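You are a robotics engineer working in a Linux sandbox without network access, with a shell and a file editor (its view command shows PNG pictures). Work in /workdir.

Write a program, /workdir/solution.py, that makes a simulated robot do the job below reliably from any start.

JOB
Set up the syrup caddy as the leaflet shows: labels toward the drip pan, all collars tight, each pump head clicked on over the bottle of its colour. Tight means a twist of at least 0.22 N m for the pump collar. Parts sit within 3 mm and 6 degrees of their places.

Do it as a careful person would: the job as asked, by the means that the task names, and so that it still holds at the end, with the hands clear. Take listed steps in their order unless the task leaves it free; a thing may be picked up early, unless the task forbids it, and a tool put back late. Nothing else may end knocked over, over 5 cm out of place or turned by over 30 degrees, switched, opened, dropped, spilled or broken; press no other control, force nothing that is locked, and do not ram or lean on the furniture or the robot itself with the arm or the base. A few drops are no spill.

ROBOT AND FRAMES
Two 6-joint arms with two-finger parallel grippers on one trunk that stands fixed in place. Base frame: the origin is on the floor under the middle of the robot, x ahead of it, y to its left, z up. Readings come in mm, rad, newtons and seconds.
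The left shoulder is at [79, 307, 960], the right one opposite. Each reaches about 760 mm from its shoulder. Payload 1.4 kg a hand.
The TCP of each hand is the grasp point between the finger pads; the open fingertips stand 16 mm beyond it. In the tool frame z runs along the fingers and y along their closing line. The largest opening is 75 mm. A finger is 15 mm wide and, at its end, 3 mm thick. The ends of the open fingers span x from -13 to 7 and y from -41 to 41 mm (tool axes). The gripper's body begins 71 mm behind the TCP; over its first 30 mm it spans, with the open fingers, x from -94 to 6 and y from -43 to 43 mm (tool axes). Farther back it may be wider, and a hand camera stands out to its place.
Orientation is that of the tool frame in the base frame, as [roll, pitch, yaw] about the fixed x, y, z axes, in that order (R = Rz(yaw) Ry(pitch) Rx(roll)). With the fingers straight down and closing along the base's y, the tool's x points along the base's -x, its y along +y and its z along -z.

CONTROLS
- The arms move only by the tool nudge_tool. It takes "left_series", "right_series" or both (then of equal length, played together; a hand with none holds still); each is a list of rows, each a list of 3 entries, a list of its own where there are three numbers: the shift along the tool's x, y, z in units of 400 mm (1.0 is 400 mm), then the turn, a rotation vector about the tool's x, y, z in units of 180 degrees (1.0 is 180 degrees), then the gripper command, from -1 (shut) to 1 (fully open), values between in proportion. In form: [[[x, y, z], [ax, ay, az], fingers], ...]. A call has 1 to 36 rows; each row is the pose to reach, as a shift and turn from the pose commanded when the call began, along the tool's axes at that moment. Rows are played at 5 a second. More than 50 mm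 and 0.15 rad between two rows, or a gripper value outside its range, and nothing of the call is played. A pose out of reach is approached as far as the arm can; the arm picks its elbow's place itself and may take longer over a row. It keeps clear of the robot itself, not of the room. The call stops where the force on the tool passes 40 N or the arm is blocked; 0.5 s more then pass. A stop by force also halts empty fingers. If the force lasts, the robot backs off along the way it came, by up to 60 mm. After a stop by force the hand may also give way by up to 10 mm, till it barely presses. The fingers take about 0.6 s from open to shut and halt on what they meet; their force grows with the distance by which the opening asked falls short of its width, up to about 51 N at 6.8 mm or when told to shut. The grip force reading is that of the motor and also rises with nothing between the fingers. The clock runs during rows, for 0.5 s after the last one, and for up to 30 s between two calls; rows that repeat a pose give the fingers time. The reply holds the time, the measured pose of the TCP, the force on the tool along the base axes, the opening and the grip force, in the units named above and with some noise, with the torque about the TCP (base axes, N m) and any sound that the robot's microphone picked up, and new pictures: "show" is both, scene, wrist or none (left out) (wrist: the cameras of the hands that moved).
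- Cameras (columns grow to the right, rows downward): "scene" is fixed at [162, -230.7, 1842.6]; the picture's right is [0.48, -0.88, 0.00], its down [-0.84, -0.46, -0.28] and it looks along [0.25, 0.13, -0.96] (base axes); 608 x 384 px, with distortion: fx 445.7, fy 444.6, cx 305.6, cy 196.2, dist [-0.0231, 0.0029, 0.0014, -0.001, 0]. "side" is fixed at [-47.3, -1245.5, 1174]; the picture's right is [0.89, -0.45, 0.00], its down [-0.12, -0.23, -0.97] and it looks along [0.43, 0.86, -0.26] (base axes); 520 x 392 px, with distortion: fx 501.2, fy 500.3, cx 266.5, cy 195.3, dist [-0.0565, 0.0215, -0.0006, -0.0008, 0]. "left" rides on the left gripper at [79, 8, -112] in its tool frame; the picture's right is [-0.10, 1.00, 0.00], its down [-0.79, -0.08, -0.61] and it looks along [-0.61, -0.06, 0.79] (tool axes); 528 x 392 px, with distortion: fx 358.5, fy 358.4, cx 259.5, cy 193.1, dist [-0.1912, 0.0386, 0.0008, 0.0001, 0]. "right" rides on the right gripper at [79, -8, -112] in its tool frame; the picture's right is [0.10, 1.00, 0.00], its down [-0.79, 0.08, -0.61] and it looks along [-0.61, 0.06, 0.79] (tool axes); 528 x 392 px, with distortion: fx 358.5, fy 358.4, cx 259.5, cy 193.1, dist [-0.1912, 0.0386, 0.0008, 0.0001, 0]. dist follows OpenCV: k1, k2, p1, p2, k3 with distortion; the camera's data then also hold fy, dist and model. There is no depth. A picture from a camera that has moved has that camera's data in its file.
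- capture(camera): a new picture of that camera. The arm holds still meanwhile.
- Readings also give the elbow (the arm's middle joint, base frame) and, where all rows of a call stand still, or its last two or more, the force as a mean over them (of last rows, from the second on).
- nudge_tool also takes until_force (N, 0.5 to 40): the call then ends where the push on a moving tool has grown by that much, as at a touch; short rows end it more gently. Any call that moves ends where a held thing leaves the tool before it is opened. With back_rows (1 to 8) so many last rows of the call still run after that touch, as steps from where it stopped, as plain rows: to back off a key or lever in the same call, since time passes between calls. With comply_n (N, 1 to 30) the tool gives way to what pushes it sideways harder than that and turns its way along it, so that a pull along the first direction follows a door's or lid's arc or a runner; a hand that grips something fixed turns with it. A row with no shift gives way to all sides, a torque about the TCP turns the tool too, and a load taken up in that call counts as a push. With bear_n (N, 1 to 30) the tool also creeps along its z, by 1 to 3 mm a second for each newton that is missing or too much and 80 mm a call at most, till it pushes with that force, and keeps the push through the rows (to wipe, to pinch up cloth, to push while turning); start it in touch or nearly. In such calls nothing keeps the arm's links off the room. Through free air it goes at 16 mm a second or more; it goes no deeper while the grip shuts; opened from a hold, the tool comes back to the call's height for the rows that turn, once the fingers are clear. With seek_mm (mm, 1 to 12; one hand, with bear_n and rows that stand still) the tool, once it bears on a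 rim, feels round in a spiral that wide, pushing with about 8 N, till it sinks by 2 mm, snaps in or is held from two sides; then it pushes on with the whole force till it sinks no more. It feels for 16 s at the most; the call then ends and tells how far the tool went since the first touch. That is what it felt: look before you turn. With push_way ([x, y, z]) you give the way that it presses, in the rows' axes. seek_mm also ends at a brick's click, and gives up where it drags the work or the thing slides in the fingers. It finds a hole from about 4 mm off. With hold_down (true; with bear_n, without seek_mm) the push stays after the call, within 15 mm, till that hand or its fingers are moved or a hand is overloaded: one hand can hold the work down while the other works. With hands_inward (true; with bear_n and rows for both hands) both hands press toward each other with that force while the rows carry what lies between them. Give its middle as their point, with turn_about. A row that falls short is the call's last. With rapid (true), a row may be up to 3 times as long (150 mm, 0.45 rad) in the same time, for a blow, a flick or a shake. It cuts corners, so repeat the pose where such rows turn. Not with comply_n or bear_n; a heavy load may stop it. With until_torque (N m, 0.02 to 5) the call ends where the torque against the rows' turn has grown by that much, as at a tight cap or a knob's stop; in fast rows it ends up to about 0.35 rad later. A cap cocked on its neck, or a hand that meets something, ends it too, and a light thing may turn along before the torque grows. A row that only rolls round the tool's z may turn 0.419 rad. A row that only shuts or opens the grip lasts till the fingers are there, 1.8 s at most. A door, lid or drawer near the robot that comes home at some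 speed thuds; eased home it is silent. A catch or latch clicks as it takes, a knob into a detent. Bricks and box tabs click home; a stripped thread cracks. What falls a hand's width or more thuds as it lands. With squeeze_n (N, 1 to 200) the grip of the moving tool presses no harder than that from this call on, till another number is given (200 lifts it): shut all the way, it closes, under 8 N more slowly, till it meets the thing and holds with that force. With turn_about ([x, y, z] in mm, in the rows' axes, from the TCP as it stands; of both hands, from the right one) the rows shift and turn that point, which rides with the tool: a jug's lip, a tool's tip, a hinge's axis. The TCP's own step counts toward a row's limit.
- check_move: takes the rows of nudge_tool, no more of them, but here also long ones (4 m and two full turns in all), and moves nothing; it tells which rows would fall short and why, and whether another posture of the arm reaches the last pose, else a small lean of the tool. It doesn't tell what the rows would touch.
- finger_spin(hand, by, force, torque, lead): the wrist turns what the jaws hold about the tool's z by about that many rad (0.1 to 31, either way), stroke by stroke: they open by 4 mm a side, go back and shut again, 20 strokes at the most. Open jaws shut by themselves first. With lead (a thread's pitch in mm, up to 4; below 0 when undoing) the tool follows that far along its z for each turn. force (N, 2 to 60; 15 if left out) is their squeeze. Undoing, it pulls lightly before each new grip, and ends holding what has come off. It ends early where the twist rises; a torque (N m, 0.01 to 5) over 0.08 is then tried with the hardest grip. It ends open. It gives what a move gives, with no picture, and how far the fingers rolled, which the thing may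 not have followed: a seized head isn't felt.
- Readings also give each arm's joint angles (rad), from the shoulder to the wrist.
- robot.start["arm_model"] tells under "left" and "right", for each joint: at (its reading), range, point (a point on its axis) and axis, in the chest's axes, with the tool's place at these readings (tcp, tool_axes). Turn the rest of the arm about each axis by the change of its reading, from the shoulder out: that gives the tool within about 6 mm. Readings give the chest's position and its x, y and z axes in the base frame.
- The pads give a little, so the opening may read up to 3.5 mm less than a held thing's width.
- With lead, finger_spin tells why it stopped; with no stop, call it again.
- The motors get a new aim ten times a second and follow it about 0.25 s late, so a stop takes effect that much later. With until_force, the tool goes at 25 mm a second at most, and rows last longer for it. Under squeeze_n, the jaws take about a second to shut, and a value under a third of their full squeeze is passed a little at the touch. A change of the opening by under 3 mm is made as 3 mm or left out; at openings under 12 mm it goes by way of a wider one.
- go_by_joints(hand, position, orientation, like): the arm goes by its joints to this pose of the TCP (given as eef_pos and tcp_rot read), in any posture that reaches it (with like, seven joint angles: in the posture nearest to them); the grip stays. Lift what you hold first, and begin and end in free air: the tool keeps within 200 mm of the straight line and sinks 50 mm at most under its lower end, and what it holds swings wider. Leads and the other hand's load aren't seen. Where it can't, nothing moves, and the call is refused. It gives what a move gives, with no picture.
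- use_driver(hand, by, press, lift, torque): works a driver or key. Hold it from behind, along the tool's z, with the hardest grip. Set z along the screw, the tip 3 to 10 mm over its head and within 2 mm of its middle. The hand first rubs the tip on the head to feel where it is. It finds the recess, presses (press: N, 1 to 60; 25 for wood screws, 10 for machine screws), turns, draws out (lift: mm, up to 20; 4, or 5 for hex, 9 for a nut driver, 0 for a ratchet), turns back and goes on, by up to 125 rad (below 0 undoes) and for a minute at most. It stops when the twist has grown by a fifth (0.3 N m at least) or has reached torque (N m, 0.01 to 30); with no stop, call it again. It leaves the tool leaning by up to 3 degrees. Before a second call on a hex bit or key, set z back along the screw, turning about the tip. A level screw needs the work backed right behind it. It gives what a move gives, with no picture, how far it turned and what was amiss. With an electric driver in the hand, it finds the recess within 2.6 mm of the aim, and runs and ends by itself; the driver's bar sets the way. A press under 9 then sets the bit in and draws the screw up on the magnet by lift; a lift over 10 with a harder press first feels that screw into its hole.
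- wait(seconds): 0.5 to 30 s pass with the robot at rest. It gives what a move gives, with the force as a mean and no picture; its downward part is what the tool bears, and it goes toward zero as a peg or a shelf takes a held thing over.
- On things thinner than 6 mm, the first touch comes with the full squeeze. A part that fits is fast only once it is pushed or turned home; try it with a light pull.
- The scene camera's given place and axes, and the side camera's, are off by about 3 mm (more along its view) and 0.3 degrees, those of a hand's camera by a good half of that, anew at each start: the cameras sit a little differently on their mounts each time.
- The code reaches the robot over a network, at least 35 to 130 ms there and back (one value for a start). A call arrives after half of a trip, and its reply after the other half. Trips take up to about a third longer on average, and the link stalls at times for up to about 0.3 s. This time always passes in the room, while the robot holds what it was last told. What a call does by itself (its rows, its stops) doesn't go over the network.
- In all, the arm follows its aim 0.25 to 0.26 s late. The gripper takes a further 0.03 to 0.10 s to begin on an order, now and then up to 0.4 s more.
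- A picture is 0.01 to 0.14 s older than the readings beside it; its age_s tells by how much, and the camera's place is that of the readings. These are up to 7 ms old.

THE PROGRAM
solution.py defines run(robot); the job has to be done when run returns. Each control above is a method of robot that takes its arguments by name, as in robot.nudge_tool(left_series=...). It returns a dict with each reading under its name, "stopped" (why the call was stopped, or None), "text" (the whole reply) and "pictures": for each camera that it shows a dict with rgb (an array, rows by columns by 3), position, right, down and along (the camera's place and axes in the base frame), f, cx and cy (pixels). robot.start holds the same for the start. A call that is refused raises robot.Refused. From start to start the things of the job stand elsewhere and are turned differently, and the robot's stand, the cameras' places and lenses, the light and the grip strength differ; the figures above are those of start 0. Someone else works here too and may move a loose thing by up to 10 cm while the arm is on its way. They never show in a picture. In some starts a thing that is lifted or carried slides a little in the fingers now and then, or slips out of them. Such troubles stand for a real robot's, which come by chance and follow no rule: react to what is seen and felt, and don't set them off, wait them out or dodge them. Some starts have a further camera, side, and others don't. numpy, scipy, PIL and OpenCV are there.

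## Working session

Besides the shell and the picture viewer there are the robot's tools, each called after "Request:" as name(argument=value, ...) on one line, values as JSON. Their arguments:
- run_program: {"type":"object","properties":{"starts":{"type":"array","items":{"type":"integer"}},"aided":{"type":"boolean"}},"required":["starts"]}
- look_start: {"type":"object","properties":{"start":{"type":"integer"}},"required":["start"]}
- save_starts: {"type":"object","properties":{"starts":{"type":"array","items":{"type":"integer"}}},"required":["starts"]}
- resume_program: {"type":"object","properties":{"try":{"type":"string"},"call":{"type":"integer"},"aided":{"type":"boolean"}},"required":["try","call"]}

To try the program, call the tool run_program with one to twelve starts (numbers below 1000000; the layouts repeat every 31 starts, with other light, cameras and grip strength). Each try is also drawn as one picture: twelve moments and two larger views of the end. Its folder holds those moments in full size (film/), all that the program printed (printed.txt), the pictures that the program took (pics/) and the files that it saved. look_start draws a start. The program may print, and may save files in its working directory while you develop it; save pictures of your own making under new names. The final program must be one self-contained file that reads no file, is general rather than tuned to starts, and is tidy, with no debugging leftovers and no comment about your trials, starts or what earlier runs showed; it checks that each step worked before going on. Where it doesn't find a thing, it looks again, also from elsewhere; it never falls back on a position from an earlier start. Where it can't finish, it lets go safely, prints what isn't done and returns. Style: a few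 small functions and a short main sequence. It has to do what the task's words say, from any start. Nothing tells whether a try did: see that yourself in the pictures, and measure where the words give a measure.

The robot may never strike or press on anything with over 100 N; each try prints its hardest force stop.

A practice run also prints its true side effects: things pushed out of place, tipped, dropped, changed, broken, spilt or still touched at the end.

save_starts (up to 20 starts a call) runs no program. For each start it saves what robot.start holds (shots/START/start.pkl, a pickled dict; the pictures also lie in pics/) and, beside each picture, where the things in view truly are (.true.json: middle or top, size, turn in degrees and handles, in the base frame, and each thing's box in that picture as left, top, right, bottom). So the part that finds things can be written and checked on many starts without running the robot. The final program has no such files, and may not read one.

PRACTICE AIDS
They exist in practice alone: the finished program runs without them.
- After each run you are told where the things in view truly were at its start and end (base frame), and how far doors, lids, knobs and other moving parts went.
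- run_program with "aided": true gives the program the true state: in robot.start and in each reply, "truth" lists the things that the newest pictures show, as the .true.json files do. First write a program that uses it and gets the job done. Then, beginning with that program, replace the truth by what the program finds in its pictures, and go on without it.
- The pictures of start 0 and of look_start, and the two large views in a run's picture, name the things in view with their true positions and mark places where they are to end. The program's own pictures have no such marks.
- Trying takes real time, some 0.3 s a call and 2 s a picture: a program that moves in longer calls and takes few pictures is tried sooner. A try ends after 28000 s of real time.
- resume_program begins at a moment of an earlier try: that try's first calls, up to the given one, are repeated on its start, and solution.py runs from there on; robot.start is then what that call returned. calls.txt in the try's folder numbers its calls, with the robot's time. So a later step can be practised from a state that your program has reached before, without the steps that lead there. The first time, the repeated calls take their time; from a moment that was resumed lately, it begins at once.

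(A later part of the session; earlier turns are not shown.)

```bash
cd /workdir && ls && cat kin.py && cat lib0.py
```

```text
common.py
e1.py
e2.py
e3.py
e4.py
k0.py
kin.py
lib0.py
mk.sh
mont.py
pics
runs
shots
solution.py
src
start0
t1.py
t2.py
t3.py
t4.py
t5.py
t6.py
t7.py
view
vis.py
import numpy as np
from scipy.spatial.transform import Rotation as Rot
SIGN={'left':1,'right':-1}
LOW=np.array([-2.583,-1.536,0.035,-1.536,0.035,-2.059]);HIGH=np.array([3.019,2.059,3.054,1.536,3.107,2.059])
def rot(axis,a): return Rot.from_rotvec(np.asarray(axis,float)*a).as_matrix()
def pose(R,p):
    T=np.eye(4);T[:3,:3]=R;T[:3,3]=p;return T
def screws(side):
    s=SIGN[side];y=300*s
    P=np.array([[60,y,920],[80,y,960],[80,y,1224],[325,y,1284],[325,y,1210],[325,y,1175]],float)
    A=np.array([[0,0,-s],[0,1,0],[0,1,0],[0,1,0],[s,0,0],[0,0,s]],float)
    return P,A,pose(np.diag([-1.,1,-1]),[281,y,1043.7])
Q0=np.array([0,0,np.pi/2,np.pi/2,np.pi/2,0])
def fk(side,q,full=False):
    P,A,M=screws(side);T=np.eye(4);ps=[];axs=[]
    for j in range(6):
        ps.append(T[:3,:3]@P[j]+T[:3,3]);axs.append(T[:3,:3]@A[j])
        R=rot(A[j],q[j]-Q0[j]);T=T@pose(R,P[j]-R@P[j])
    return (T@M,np.array(ps),np.array(axs)) if full else T@M
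def ik(side,T):
    s=SIGN[side];x,y,z=T[:3,0],T[:3,1],T[:3,2]
    w=T[:3,3]-44*x-166.3*z-[60,300*s,960]
    az=np.arctan2(w[1],w[0]);r=np.array([np.cos(az),np.sin(az),0]);n=np.array([-r[1],r[0],0])
    zr,zn,zu=z@r,z@n,z[2]
    pitch=np.arctan2(-zr,-zu);q5=np.arcsin(np.clip(zn,-1,1))*s
    a=np.array([np.hypot(w[0],w[1])-20+74*np.sin(pitch),w[2]+74*np.cos(pitch)])
    L1,L2=264,np.hypot(245,60);d=np.hypot(*a)
    c=(d*d-L1*L1-L2*L2)/(2*L1*L2)
    if abs(c)>1: return None
    b=np.arccos(c);q2=np.arctan2(a[0],a[1])-np.arctan2(L2*np.sin(b),L1+L2*np.cos(b));q3=b+np.arctan2(60,245)
    q4=pitch+np.pi-q2-q3
    e=r*np.cos(pitch)-np.array([0,0,1])*np.sin(pitch)
    q6=np.arctan2(np.cross(-e,x)@(-z),-e@x)*s
    return np.array([-s*az,q2,q3,q4,q5+np.pi/2,q6])
def tool(p,yaw,tilt):
    return pose(rot([0,0,1],yaw)@rot([0,1,0],-tilt)@np.diag([-1.,1,-1]),p)
def ok(side,T,m=0.03):
    q=ik(side,T)
    return q is not None and np.all(q>LOW+m) and np.all(q<HIGH-m) and q[2]>0.5
if __name__=='__main__':
    from common import *
    rng=np.random.default_rng(0)
    for side in SIGN:
        for i in range(3):
            q=np.array([0.3,0.8,1.4,0.6,1.57,0])+rng.normal(size=6)*.3
            print(np.abs(ik(side,fk(side,q))-q).max())
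        D=load(3);q=np.delete(D[side+'_joint angles'],2);print(fk(side,q)[:3,3],D[side+'_eef_pos'])
    def mintilt(side,p,yaw=None):
        if yaw is None: yaw=np.arctan2(p[1]-300*SIGN[side],p[0]-60)
        for t in range(0,90,2):
            if ok(side,tool(p,yaw,np.radians(t))): return t
        return 99
    for s in range(31):
        c=[t for t in truth(s) if t['name']=='syrup caddy'][0];a=np.radians(c['yaw'])
        u=np.array([np.cos(a),np.sin(a)]);v=np.array([-u[1],u[0]])
        out=[]
        for k in (-1,0,1):
            p=np.array(c['centre'][:2])+v*30+u*74*k
            out.append([[mintilt(side,[*p,z]) for z in (875,915,1000)] for side in ('left','right')])
        print(s,out)
import pickle,os
class Arm:
    def __init__(s,robot,side,log):
        s.r=robot;s.side=side;s.log=log;s.last=robot.start;s.cmd=s.meas();s.grip=1.0
    def q(s): return np.delete(np.array(s.last[s.side+'_joint angles']),2)
    def meas(s):
        return pose(Rot.from_euler('xyz',s.last[s.side+'_tcp_rot']).as_matrix(),s.last[s.side+'_eef_pos'])
    def row(s,T,g):
        D=np.linalg.inv(s.cmd)@T
        return [list(map(float,D[:3,3]/400)),list(map(float,Rot.from_matrix(D[:3,:3]).as_rotvec()/np.pi)),float(g)]
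    def go(s,T,grip=None,step=40,hold=1,**kw):
        g=s.grip if grip is None else grip;s.grip=g
        A=s.cmd;w=Rot.from_matrix(A[:3,:3].T@T[:3,:3]).as_rotvec();d=T[:3,3]-A[:3,3]
        n=int(max(1,np.ceil(np.linalg.norm(d)/step),np.ceil(np.linalg.norm(w)/(0.13*step/40))))
        Ts=[pose(A[:3,:3]@Rot.from_rotvec(w*k/n).as_matrix(),A[:3,3]+d*k/n) for k in range(1,n+1)]+[T]*hold
        while Ts:
            part,Ts=Ts[:36],Ts[36:]
            s.last=s.r.nudge_tool(**{s.side+'_series':[s.row(X,g) for X in part]},**kw)
            s.cmd=part[-1]
            if s.last['stopped']: print('STOP',s.last['stopped']);break
        s.note('go')
        return s.last
    def note(s,tag):
        M=s.meas();E=np.linalg.inv(s.cmd)@M
        print(tag,s.side,'t',s.last['clock'],'cmd',s.cmd[:3,3].round(1),'err',(M[:3,3]-s.cmd[:3,3]).round(1),np.degrees(Rot.from_matrix(M[:3,:3]@s.cmd[:3,:3].T).as_rotvec()).round(2),'F',s.last[s.side+'_ft_force'],'M',s.last[s.side+'_moment'],'w',s.last[s.side+'_width'],s.last[s.side+'_gripper_force'])
        s.log.append(dict(tag=tag,side=s.side,cmd=s.cmd.copy(),reply=s.last))
    def snap(s,cam=None):
        r=s.r.capture(camera=cam or s.side);s.log.append(dict(tag='snap',side=s.side,cmd=s.cmd.copy(),reply=r,state=s.last));return r

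def look(side,target,yaw,tilt,dist,up=18):
    """tool pose with the target at that distance, so many degrees above the picture's middle"""
    T=tool([0,0,0],np.radians(yaw),np.radians(tilt));a=np.radians(37.6-up)
    p=np.array([79,8*SIGN[side],-112])+dist*np.array([-np.sin(a),0,np.cos(a)])
    T[:3,3]=np.array(target,float)-T[:3,:3]@p
    if not ok(side,T): print('NOT OK',target,yaw,tilt,dist,T[:3,3])
    return T
def things(r,name): return [t for t in r['truth'] if t['name']==name]
LAG=np.array([5,14,11,11,9,8])/1000
def settle(A,T,n=3):
    side=A.side;qt=ik(side,T);sg=np.sign(qt-ik(side,A.meas()));qc=qt+LAG*sg
    A.go(fk(side,qc));A.log[-1].update(qt=qt,qc=qc,it=0)
    for it in range(n):
        q=ik(side,A.meas());e=qt-q
        qc=np.where(np.abs(e)<0.001,qc,np.where(np.sign(e)==np.sign(qc-q),qc+e,qt+LAG*np.sign(e)))
        A.go(fk(side,qc),hold=0);A.log[-1].update(qt=qt,qc=qc,it=it+1)
def sync(A,T):
    A.last=A.r.go_by_joints(hand=A.side,position=list(T[:3,3]),orientation=list(Rot.from_matrix(T[:3,:3]).as_euler('xyz')));A.cmd=T;A.note('sync')
```

```bash
cd /workdir && cat vis.py && cat common.py && cat t4.py t5.py && cat e4.py
```

```text
import cv2,numpy as np
from kin import *
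inv=np.linalg.inv
def move(T,P): return P@T[:3,:3].T+T[:3,3]
def unit(v): return v/np.maximum(np.linalg.norm(v,axis=-1,keepdims=True),1e-9)
def twist(x): return pose(Rot.from_rotvec(x[3:]).as_matrix(),x[:3])
def untwist(T): return np.r_[T[:3,3],Rot.from_matrix(T[:3,:3]).as_rotvec()]
def flat(x,y,z,yaw): return pose(rot([0,0,1],yaw),[x,y,z])
def line(a,b,rho=0.0):
    a,b=np.array(a,float),np.array(b,float);n=max(2,int(round(np.linalg.norm(b-a))))
    return np.c_[a+(b-a)*((np.arange(n)+.5)/n)[:,None],np.tile(unit(b-a),(n,1)),np.full(n,rho)]
def ring(x,y,z,a,b,r,rho=0.0):
    out=[]
    for k in range(4):
        R=rot([0,0,1],k*np.pi/2);p,q=((a-r,b-r),(b-r,a-r))[k%2];c=R@[p,q,0]+[x,y,z]
        if q>0.5: out.append(line(R@[p+r,-q,0]+[x,y,z],R@[p+r,q,0]+[x,y,z],rho))
        n=int(round(r*np.pi/2));t=(np.arange(n)+.5)/max(n,1)*np.pi/2+k*np.pi/2
        u=np.c_[np.cos(t),np.sin(t),0*t];out.append(np.c_[c+r*u,-u[:,1],u[:,0],0*t,np.full(n,rho)])
    return np.vstack(out)
def prism_edges(s):
    x,y,z0,z1,a,b,r,f=s
    corners={(x+i*(a-r),y+j*(b-r)) for i in(-1,1) for j in(-1,1)}
    return np.vstack([ring(x,y,z,a-f,b-f,max(r-f,0),f) for z in(z0+f,z1-f)]+[line((*c,z0+f),(*c,z1-f),r) for c in sorted(corners)])
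def rod(z0,z1,r,f=0.0): return (0,0,z0,z1,r,r,r,f)
def depth(solids,P):
    """signed distance to the nearest of the prisms"""
    d=np.full(P.shape[:-1],1e9)
    for x,y,z0,z1,a,b,r,f in solids:
        u,v=np.abs(P[...,0]-x)-a+r,np.abs(P[...,1]-y)-b+r
        u=np.hypot(np.maximum(u,0),np.maximum(v,0))+np.minimum(np.maximum(u,v),0)-r+f
        v=np.abs(P[...,2]-(z0+z1)/2)-(z1-z0)/2+f
        d=np.minimum(d,np.hypot(np.maximum(u,0),np.maximum(v,0))+np.minimum(np.maximum(u,v),0)-f)
    return d
STEPS=np.r_[0:12:1.5,12:160:4.0]
def hidden(solids,P,eye,tol=0.4):
    return depth(solids,P[:,None]+unit(eye-P)[:,None]*STEPS[:,None]).min(1)<-tol
def outline(shape,eye,every=1,vis=True):
    E=shape['edges'][::every];P,Tn,rho=E[:,:3],E[:,3:6],E[:,6:]
    n=unit(np.cross(Tn,P-eye));k=rho[:,0]>0
    P,Tn=np.vstack([P+rho*n,(P-rho*n)[k]]),np.vstack([Tn,Tn[k]])
    if not vis: return P,Tn
    k=~hidden(shape['solids'],P,eye)
    return P[k],Tn[k]
def shape(solids,extra=(),blind=()):
    return dict(solids=list(solids)+list(blind),edges=np.vstack([prism_edges(s) for s in solids]+list(extra)))
def campose(p): return pose(np.c_[p['right'],p['down'],p['along']],p['position'])
def pix(p,P):
    z=np.maximum(P[...,2],1e-3);x,y=P[...,0]/z,P[...,1]/z;r2=np.minimum(x*x+y*y,1.6);k1,k2,p1,p2,k3=p['dist']
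    g=1+r2*(k1+r2*(k2+r2*k3))
    return np.stack([p['f']*(x*g+2*p1*x*y+p2*(r2+2*x*x))+p['cx'],p['fy']*(y*g+p1*(r2+2*y*y)+2*p2*x*y)+p['cy']],-1)
def sample(im,uv): 
    return cv2.remap(im,uv[...,0].astype(np.float32),uv[...,1].astype(np.float32),cv2.INTER_LINEAR,borderMode=cv2.BORDER_REPLICATE)
def prep(p):
    if 'tone' not in p: p['tone']=cv2.GaussianBlur(np.sqrt(p['rgb'].astype(np.float32)/255+0.01)*100,(0,0),0.7)
    return p['tone']
def normals(p,T,P,Tn):
    uv=pix(p,move(T,P));t=unit(pix(p,move(T,P+0.2*Tn))-uv)
    return uv,np.c_[-t[:,1],t[:,0]],t
def profile(p,uv,n,t,reach):
    s=np.arange(-reach-1,reach+1.01,0.5)
    line_=uv[:,None]+n[:,None]*s[:,None]
    v=sum(sample(prep(p),line_+k*t[:,None]) for k in(-1,0,1))/3
    return s[1:-1],np.linalg.norm(v[:,2:]-v[:,:-2],axis=2)
def match(p,uv,n,t,reach):
    s,g=profile(p,uv,n,t,reach)
    a,b,c=g[:,:-2],g[:,1:-1],g[:,2:]
    peak=(b>=a)&(b>c)&(b>1.2)
    score=peak*np.sqrt(b)*np.exp(-(s[1:-1]/reach)**2)
    j=score.argmax(1);i=np.arange(len(j));a,b,c=a[i,j],b[i,j],c[i,j]
    off=s[1:-1][j]+0.25*(a-c)/np.minimum(a-2*b+c,-1e-6)
    good=score.max(1)>0
    return np.where(good,off,0),good*b/(b+4)
def draw(p,items,k=2,box=None):
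    im=cv2.resize(np.ascontiguousarray(p['rgb'][...,::-1]),None,fx=k,fy=k,interpolation=cv2.INTER_CUBIC)
    for sh,T in items:
        P,_=outline(sh,inv(T)[:3,3],2)
        for u,v in pix(p,move(T,P)):
            if abs(u)<2000 and abs(v)<2000: cv2.circle(im,(int((u+.5)*k-.5),int((v+.5)*k-.5)),0 if k<3 else 1,(0,255,0),-1)
    return im if box is None else im[box[1]*k:box[3]*k,box[0]*k:box[2]*k]
def caddy(yb=65,yf=-10,pitch=78,pw=47.6,pc=27.3,zt=18,rl=101,r0=-59,r1=-17.3,lw=55.5,l0=26.7,l1=39.8):
    lab=[(lw,yf-.3,l0),(-lw,yf-.3,l0),(-lw,yf-.3,l1),(lw,yf-.3,l1)]
    low=(0,0,0,zt,120,65,0,0);E=prism_edges(low);E=E[(E[:,1]<yf)|(E[:,2]<zt-.1)]
    return shape([(0,(yb+yf)/2,zt,42,120,(yb-yf)/2,0,0)],[E]+[ring(k*pitch,pc,42,pw/2,pw/2,0) for k in(-1,0,1)]+[ring(0,(r0+r1)/2,zt,rl,(r1-r0)/2,0)]+[line(lab[i-1],lab[i]) for i in range(4)],[low])
def finger_mask(p,side,w=75):
    g=p['rgb'].astype(int);dark=((g.max(2)<125)&(g.max(2)-g.min(2)<22)).astype(np.uint8)
    n,lab=cv2.connectedComponents(cv2.morphologyEx(dark,cv2.MORPH_OPEN,np.ones((3,3))))
    m=np.isin(lab,[l for l in np.unique(lab[370,100:430]) if l]);m[:132]=0;m[300:]=1
    return cv2.dilate(m.astype(np.uint8),np.ones((9,9)))
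def inside(p,uv,mask):
    h,w=mask.shape;k=(uv[:,0]>3)&(uv[:,0]<w-4)&(uv[:,1]>3)&(uv[:,1]<h-4)
    k[k]=mask[uv[k,1].astype(int),uv[k,0].astype(int)]==0
    return k
def shift_search(p,uv,n,span,mask):
    """the shift of the outline in the picture that lies best on edges"""
    im=cv2.GaussianBlur(prep(p),(0,0),0.8);gx,gy=cv2.Sobel(im,-1,1,0)/8,cv2.Sobel(im,-1,0,1)/8
    J=np.dstack([(gx*gx).sum(2),(gx*gy).sum(2),(gy*gy).sum(2)])*(mask==0)[...,None].astype(np.float32)
    d=np.mgrid[-span:span+1:1.5,-span:span+1:1.5].reshape(2,-1).T
    v=sample(J,uv[None]+d[:,None]);a=v[...,0]*n[:,0]**2+2*v[...,1]*n[:,0]*n[:,1]+v[...,2]*n[:,1]**2;tot=v[...,0]+v[...,2]
    sc=((2*a-tot)/(tot+1.5)).mean(1);return d[sc.argmax()],sc.max()
def above(sh,z): return dict(sh,edges=sh['edges'][sh['edges'][:,2]>z])
_caddy=caddy
def caddy(yb=65,yf=-9,pitch=78,pw=47.6,pc=28,zt=18,rl=100.8,r0=-58.5,r1=-16.9,lw=55.3,l0=27,l1=40.3):
    return above(_caddy(yb,yf,pitch,pw,pc,zt,rl,r0,r1,lw,l0,l1),4)
def bottle(h=106,r=4,f=3,nb=14.5,nz=114,nr=13.2,nf=1.5,ni=9,a=23):
    return above(shape([(0,0,0,h,a,a,r,f),rod(h-3,nz,nb,0.5),rod(h-3,126,nr,nf)],[ring(0,0,126,ni,ni,ni)]),-1)
def collar(R=17.7,h=15.5,ri=7.4,f=0.5): return shape([rod(0,h,R,f)],[ring(0,0,h,ri,ri,ri)])
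def head(R=13.5,z=18,r=11,f=1.5,sl=37,sz=20.5,sr=2.8,h=25):
    return shape([rod(z,h,R,f),rod(0,z+1,r,0.5)],[line((0,-15,sz),(0,-sl,sz),sr)])
def pump(fr=12,fz=102,br=7,bz=122,sr=4.4,sf=0.5,bf=.5): return shape([rod(100,fz,fr),rod(101,bz,br,bf),rod(101,134,sr,sf)])
def pan(a=100,b=20,h=18,r=5): return shape([(0,0,0,h,a,b,r,0)])
def rack(a=85,b=17,z=96,pa=95,pb=35,pz=6,w=14):
    return above(shape([(0,0,z,112,a,b,0,0),(0,0,0,pz,pa,pb,0,0),(a-w/2,0,pz,z,w/2,b,0,0),(-a+w/2,0,pz,z,w/2,b,0,0)]),2)
import json,pickle,glob,numpy as np,cv2
def load(s): return pickle.load(open(f'/workdir/shots/{s}/start.pkl','rb'))
def truth(s):
    out=[]
    for f in sorted(glob.glob(f'/workdir/shots/{s}/pics/*.true.json')):
        for t in json.load(open(f))['things']:
            if not any(o['name']==t['name'] and np.allclose(o['centre'],t['centre'],atol=2) for o in out): out.append(t)
    return out
def project(cam,P):
    P=np.atleast_2d(np.asarray(P,float))-cam['position']
    x=P@cam['right'];y=P@cam['down'];z=P@cam['along']
    x=x/z;y=y/z;r2=x*x+y*y;k1,k2,p1,p2,k3=cam['dist']
    g=1+k1*r2+k2*r2*r2+k3*r2**3
    return np.c_[cam['f']*(x*g+2*p1*x*y+p2*(r2+2*x*x))+cam['cx'],cam['fy']*(y*g+p1*(r2+2*y*y)+2*p2*x*y)+cam['cy']]
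def ortho(cam,z,x0=150,x1=900,y0=-650,y1=600,s=1.0):
    xs=np.arange(x1,x0,-s);ys=np.arange(y1,y0,-s)
    X,Y=np.meshgrid(xs,ys,indexing='ij')
    uv=project(cam,np.c_[X.ravel(),Y.ravel(),np.full(X.size,z)]).astype(np.float32).reshape(*X.shape,2)
    return cv2.remap(cam['rgb'],uv[...,0],uv[...,1],cv2.INTER_CUBIC)
def grid(im,x0,y0,x1,y1,k,step=20):
    c=cv2.resize(im[y0:y1,x0:x1],None,fx=k,fy=k,interpolation=cv2.INTER_CUBIC)
    for x in range((x0+step-1)//step*step,x1,step):
        X=int((x-x0+.5)*k);cv2.line(c,(X,0),(X,8),(0,255,255),1);cv2.putText(c,str(x),(X-12,20),0,0.4,(0,255,255),1)
    for y in range((y0+step-1)//step*step,y1,step):
        Y=int((y-y0+.5)*k);cv2.line(c,(0,Y),(8,Y),(0,255,255),1);cv2.putText(c,str(y),(10,Y+4),0,0.4,(0,255,255),1)
    return c
from common import *
from vis import *
from mont import mont
import sys
np.set_printoptions(precision=2,suppress=True,linewidth=190)
def fitcam(p,side,items,x0=None,span=28):
    """items: (shape, world pose); returns the error of the camera pose in camera axes about the camera"""
    C=campose(p);mask=finger_mask(p,side);x=np.zeros(6) if x0 is None else x0.copy()
    def pts(x):
        T=inv(C@twist(x));PP=[];TT=[]
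        for sh,W in items:
            P,Tn=outline(sh,inv(T@W)[:3,3],3);PP.append(move(W,P));TT.append(Tn@W[:3,:3].T)
        P,Tn=np.vstack(PP),np.vstack(TT);k=inside(p,pix(p,move(T,P)),mask)&(move(T,P)[:,2]>40);return P[k],Tn[k]
    best=(-9,x)
    for roll in np.radians([-4.5,-3,-1.5,0,1.5,3,4.5]) if span else []:
        y=x+[0,0,0,0,0,roll];P,Tn=pts(y)
        if len(P)<60: return None
        uv,n,t=normals(p,inv(C@twist(y)),P,Tn);d,sc=shift_search(p,uv,n,span,mask)
        if sc>best[0]: best=(sc,y+[0,0,0,d[1]/358,-d[0]/358,0])
    x=best[1];xp=x.copy()
    for reach in (7,5,4,3,2,2,1.5,1.5):
        P,Tn=pts(x)
        if len(P)<60: return None
        uv,n,t=normals(p,inv(C@twist(x)),P,Tn);off,w=match(p,uv,n,t,reach)
        H=np.stack([((pix(p,move(inv(C@twist(x+e)),P))-uv)*n).sum(1)/e.sum() for e in np.diag([.1]*3+[.001]*3)],1)
        dx=np.zeros(6);L=np.diag(1/np.array([10,10,10,.05,.05,.05])**2)
        for it in range(6):
            r=off-H@dx;W=w/(1+(r/(reach/4))**2)**2
            dx=np.linalg.solve(H.T@(H*W[:,None])+L,H.T@(W*off)+L@(xp-x))
        x=x+dx
    return x,np.linalg.inv(H.T@(H*W[:,None])+L),(np.abs(r)<.7)[w>.2].sum()/len(r),len(r)
def tpose(t): return flat(*t['centre'][:2],t['foot_top_z'][0],np.radians(t['yaw']))
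if __name__=='__main__':
  ims=[];out=[]
  for run in sys.argv[1:]:
    log=pickle.load(open(f'runs/{run}/log.pkl','rb'))
    for i,e in enumerate(log):
        if e['tag']!='snap' or e['side'] not in e['reply']['pictures']: continue
        p=e['reply']['pictures'][e['side']];t=[t for t in e['reply']['truth'] if t['name']=='syrup caddy']
        if not t: continue
        items=[(caddy(),tpose(t[0]))];r=fitcam(p,e['side'],items)
        if r is None: continue
        x,S,fr,n=r;C=campose(p)@twist(x)
        st=e.get('state',log[i-1]['reply']);side=e['side']
        if side+'_tcp_rot' not in st: continue
        M=pose(Rot.from_euler('xyz',st[side+'_tcp_rot']).as_matrix(),st[side+'_eef_pos']);X=inv(M)@campose(p)
        E=untwist(inv(M)@C@inv(X))
        print(i,side[0],'q',ik(side,M),'tool err',E[:3].round(1),np.degrees(E[3:]),'sd',np.sqrt(np.diag(S))[:3].round(1),'%.2f'%fr,n)
        ims.append(draw(p,[(s,inv(C)@W) for s,W in items],1))
  cv2.imwrite('view/a.png',mont(ims[:12],4,0.9))
from t4 import *
import inspect
def getpics(runs):
    out=[]
    for run in runs:
        log=pickle.load(open(f'runs/{run}/log.pkl','rb'))
        for i,e in enumerate(log):
            if e['tag']!='snap' or e['side'] not in e['reply']['pictures']: continue
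            out.append((run,i,e['side'],e['reply']['pictures'][e['side']],e['reply']['truth'],e))
    return out
def geofit(fn,views,free,priors=None,reaches=(2.5,2,1.5,1.5,1.5),g=None):
    """views: [p,side,T(cam<-obj),prior sd(6)]; fits shape parameters and each view's pose"""
    g=g or {k:v.default for k,v in inspect.signature(fn).parameters.items()}
    nf=len(free);T0=[v[2].copy() for v in views];X=np.zeros((len(views),6))
    for reach in reaches:
        sh=fn(**g);alt=[fn(**{**g,k:g[k]+1e-3}) for k in free]
        rows=[]
        for vi,(p,side,_,sd) in enumerate(views):
            T=T0[vi]@twist(X[vi]);eye=inv(T)[:3,3];P,Tn=outline(sh,eye,1,False)
            k=~hidden(sh['solids'],P,eye)&inside(p,pix(p,move(T,P)),finger_mask(p,side))
            uv,n,t=normals(p,T,P[k],Tn[k]);off,w=match(p,uv,n,t,reach)
            H=np.zeros((k.sum(),nf+6*len(views)))
            for j,a in enumerate(alt):
                Pa=outline(a,eye,1,False)[0]
                if len(Pa)==len(P): H[:,j]=((pix(p,move(T,Pa[k]))-uv)*n).sum(1)/1e-3
            for j,e in enumerate(np.diag([.01]*3+[1e-4]*3)): H[:,nf+6*vi+j]=((pix(p,move(T0[vi]@twist(X[vi]+e),P[k]))-uv)*n).sum(1)/e.sum()
            rows.append((H,off,w))
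        H,off,w=[np.concatenate(a) for a in zip(*rows)]
        L=np.diag(1/np.r_[[2.]*nf,np.concatenate([v[3] for v in views])]**2);dx=np.zeros(H.shape[1]);x=np.r_[np.zeros(nf),X.ravel()]
        for it in range(6):
            r=off-H@dx;W=w/(1+(r/(reach/4))**2)**2;A=H.T@(H*W[:,None])+L
            dx=np.linalg.solve(A,H.T@(W*off)-L@x)
        for j,k in enumerate(free): g[k]+=dx[j]
        X+=dx[nf:].reshape(-1,6)
    sd=np.sqrt(np.diag(inv(A)))
    print({k:'%.2f±%.2f'%(g[k],sd[j]) for j,k in enumerate(free)},'inl',(np.abs(r)<.5)[w>.2].mean().round(2))
    for vi,v in enumerate(views): v[2]=T0[vi]@twist(X[vi])
    return g
if __name__=='__main__':
    views=[]
    for run,i,side,p,tr,e in getpics(['004_start0','005_start10']):
        t=[t for t in tr if t['name']=='syrup caddy']
        if not t or side!='right': continue
        r=fitcam(p,side,[(caddy(),tpose(t[0]))])
        if r and r[2]>.74: views.append([p,side,inv(campose(p)@twist(r[0]))@tpose(t[0]),np.array([10,10,10,.05,.05,.05])])
    g=geofit(caddy,views,'yb yf pitch pw pc zt rl r0 r1 lw l0 l1'.split())
    cv2.imwrite('view/a.png',mont([draw(v[0],[(caddy(**g),v[2])],2,(30,0,500,230)) for v in views[2::3][:4]],2))
def run(robot):
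    log=[];rng=np.random.default_rng(1)
    R=Arm(robot,'right',log);L=Arm(robot,'left',log);d=np.radians
    try:
        sync(R,tool([200,-500,1000],d(-50),0));sync(L,tool([200,500,1000],d(50),0));print(L.last['text'])
        r=R.snap('scene');c=np.array(things(r,'syrup caddy')[0]['centre'])
        for A in (R,L):
            s=SIGN[A.side];n=0
            A.go(tool([330,250*s,1000],0,0))
            while n<24:
                tg=c+[rng.uniform(-120,20),rng.uniform(-80,80)+(120 if s>0 else 0),0]
                T=tool([0,0,0],d(rng.uniform(-100,100)),d(rng.uniform(0,40)));a=d(37.6-rng.uniform(12,22))
                p=np.array([79,8*s,-112])+rng.uniform(230,420)*np.array([-np.sin(a),0,np.cos(a)]);T[:3,3]=tg-T[:3,:3]@p
                if not ok(A.side,T,0.12) or T[2,3]<905 or T[2,3]>1020 or T[0,3]<250: continue
                if abs(ik(A.side,T)[5])>1.7 or T[0,3]>c[0]+30: continue
                n+=1;settle(A,T);A.snap()
            A.go(tool([330,250*s,1000],0,0))
            if A is R:
                T=tool([400,-150,900],d(10),d(20))
                R.go(tool([400,-150,1000],d(10),d(20)))
                for g in (0.2,-0.4,-1,1): R.go(R.cmd,grip=g,hold=3);R.snap()
            else:
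                for g in (0.2,-0.4,-1,1): L.go(L.cmd,grip=g,hold=3);L.snap()
            A.go(tool([200,500*s,1000],d(50*s),0))
    finally:
        pickle.dump(log,open('log.pkl','wb'))
```

View /workdir/start0/pics/000_scene.png

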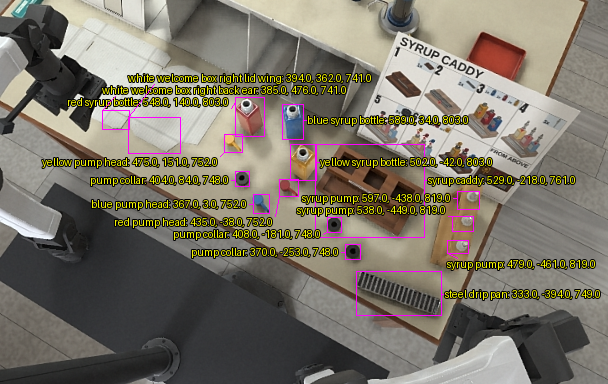

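```bash
cd /workdir && ls runs runs/009_start9 && cat mont.py && cat t6.py | head -60
```

```text
runs:
003_start15
004_start0
005_start10
006_start10
007_start10
008_start10
009_start27
009_start7
009_start9

runs/009_start9:
calls.txt
film
film.png
log.pkl
pics
printed.txt
solution.py
import sys,cv2,numpy as np,os
def mont(ims,cols,scale=1.0,names=None):
    out=[]
    h=max(i.shape[0] for i in ims);w=max(i.shape[1] for i in ims)
    for k,im in enumerate(ims):
        c=np.zeros((h,w,3),np.uint8);c[:im.shape[0],:im.shape[1]]=im
        c=cv2.resize(c,None,fx=scale,fy=scale,interpolation=cv2.INTER_CUBIC if scale>1 else cv2.INTER_AREA)
        if names: cv2.putText(c,str(names[k]),(3,14),0,0.5,(0,255,255),1)
        out.append(c)
    while len(out)%cols: out.append(out[0]*0)
    return np.vstack([np.hstack(out[i:i+cols]) for i in range(0,len(out),cols)])
if __name__=='__main__':
    cols=int(sys.argv[1]);sc=float(sys.argv[2]);fs=sys.argv[3:]
    cv2.imwrite('/workdir/view/a.png',mont([cv2.imread(f) for f in fs],cols,sc,[os.path.basename(f)[:-4] for f in fs]))
from t5 import *
ERR={('004_start0','right'):[3.5,-2.5,0,1.9,.9,-2.1],('004_start0','left'):[4,-2,-1,-.3,-1.5,.2],('005_start10','right'):[4,-2,1,1,1.1,-3],('005_start10','left'):[3,0,-2,0,-.4,-2.4]}
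def camT(run,side,p):
    s=SIGN[side];X=pose(np.c_[unit(np.array([-.1*s,1,0])),unit(np.array([-.79,-.08*s,-.61])),unit(np.array([-.61,-.06*s,.79]))],[79,8*s,-112])
    X[:3,:3]=Rot.from_matrix(X[:3,:3]).as_matrix();e=np.array(ERR[run,side],float);e[3:]=np.radians(e[3:])
    return campose(p)@inv(X)@twist(e)@X
def collect(fn,names,maxd,off=(0,0,0),pics=None,span=14):
    views=[];sh=fn()
    for run,i,side,p,tr,e in pics:
        if run=='005_start10' and i>70: continue
        for t in tr:
            if not any(n in t['name'] for n in names) or 'leaflet' in t['name']: continue
            T=inv(camT(run,side,p))@tpose(t)@twist(np.r_[off,0,0,0.]);c=move(T,np.array([[0,0,t['size'][2]*.9]]))
            if np.linalg.norm(c)>maxd or c[0,2]<50: continue
            P,Tn=outline(sh,inv(T)[:3,3],1);uv,n,_=normals(p,T,P,Tn);m=finger_mask(p,side);k=inside(p,uv,m)
            if k.mean()<(.7 if fn not in(rack,bottle) else .5): continue
            d,sc=shift_search(p,uv[k],n[k],span,m)
            views.append([p,side,twist(np.array([0,0,0,-d[1]/358,d[0]/358,0]))@T,np.array([6,6,4,.012,.012,.05])])
    return views
def crop(v,sh,r,k,z):
    u,w=pix(v[0],move(v[2],np.array([[0,0,z]])))[0].astype(int);im=draw(v[0],[(sh,v[2])],k);im=np.pad(im,((r*k,r*k),(r*k,r*k),(0,0)))
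    return im[max(w,0)*k:(max(w,0)+2*r)*k,max(u,0)*k:(max(u,0)+2*r)*k][::-1,::-1].copy()
if __name__=='__main__':
    pics=getpics(['004_start0','005_start10']);ims=[]
    for fn,names,maxd,off,free,r,z in [(collar,['collar'],230,(0,0,0),'h ri',45,10),(head,['head'],260,(0,14.5,0),'z r sz sr f',45,15),(pump,['syrup pump'],210,(0,0,0),'fz br bz sr',45,117),(bottle,['bottle'],270,(0,0,0),'h r f nb nz nr ni',45,110)]:
        views=collect(fn,names,maxd,off,pics);print(fn.__name__,len(views))
        g=geofit(fn,views,free.split(),reaches=(4,3,3,2,2,1.5,1.5,1.5))
        ims+=[crop(v,fn(**g),r,4,z) for v in (views*5)[::max(1,len(views)//5)][:5]]
    cv2.imwrite('view/a.png',mont(ims,5))
    for fn,names,maxd,free in [(rack,['rack'],330,'a b z pa pb pz w'),(pan,['pan'],330,'r h'),(caddy,['syrup caddy'],330,'yb yf pitch pw pc zt rl r0 r1 lw l0 l1')]:
        views=collect(fn,names,maxd,(0,0,0),[p for p in pics if p[2]=='right']);print(fn.__name__,len(views))
        g=geofit(fn,views,free.split(),reaches=(6,5,4,3,3,2,2,1.5,1.5,1.5))
        if fn!=caddy: cv2.imwrite(f'view/{fn.__name__}.png',mont([draw(v[0],[(fn(**g),v[2])],2,(0,0,470,200)) for v in (views*4)[::max(1,len(views)//4)][:4]],2))
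```

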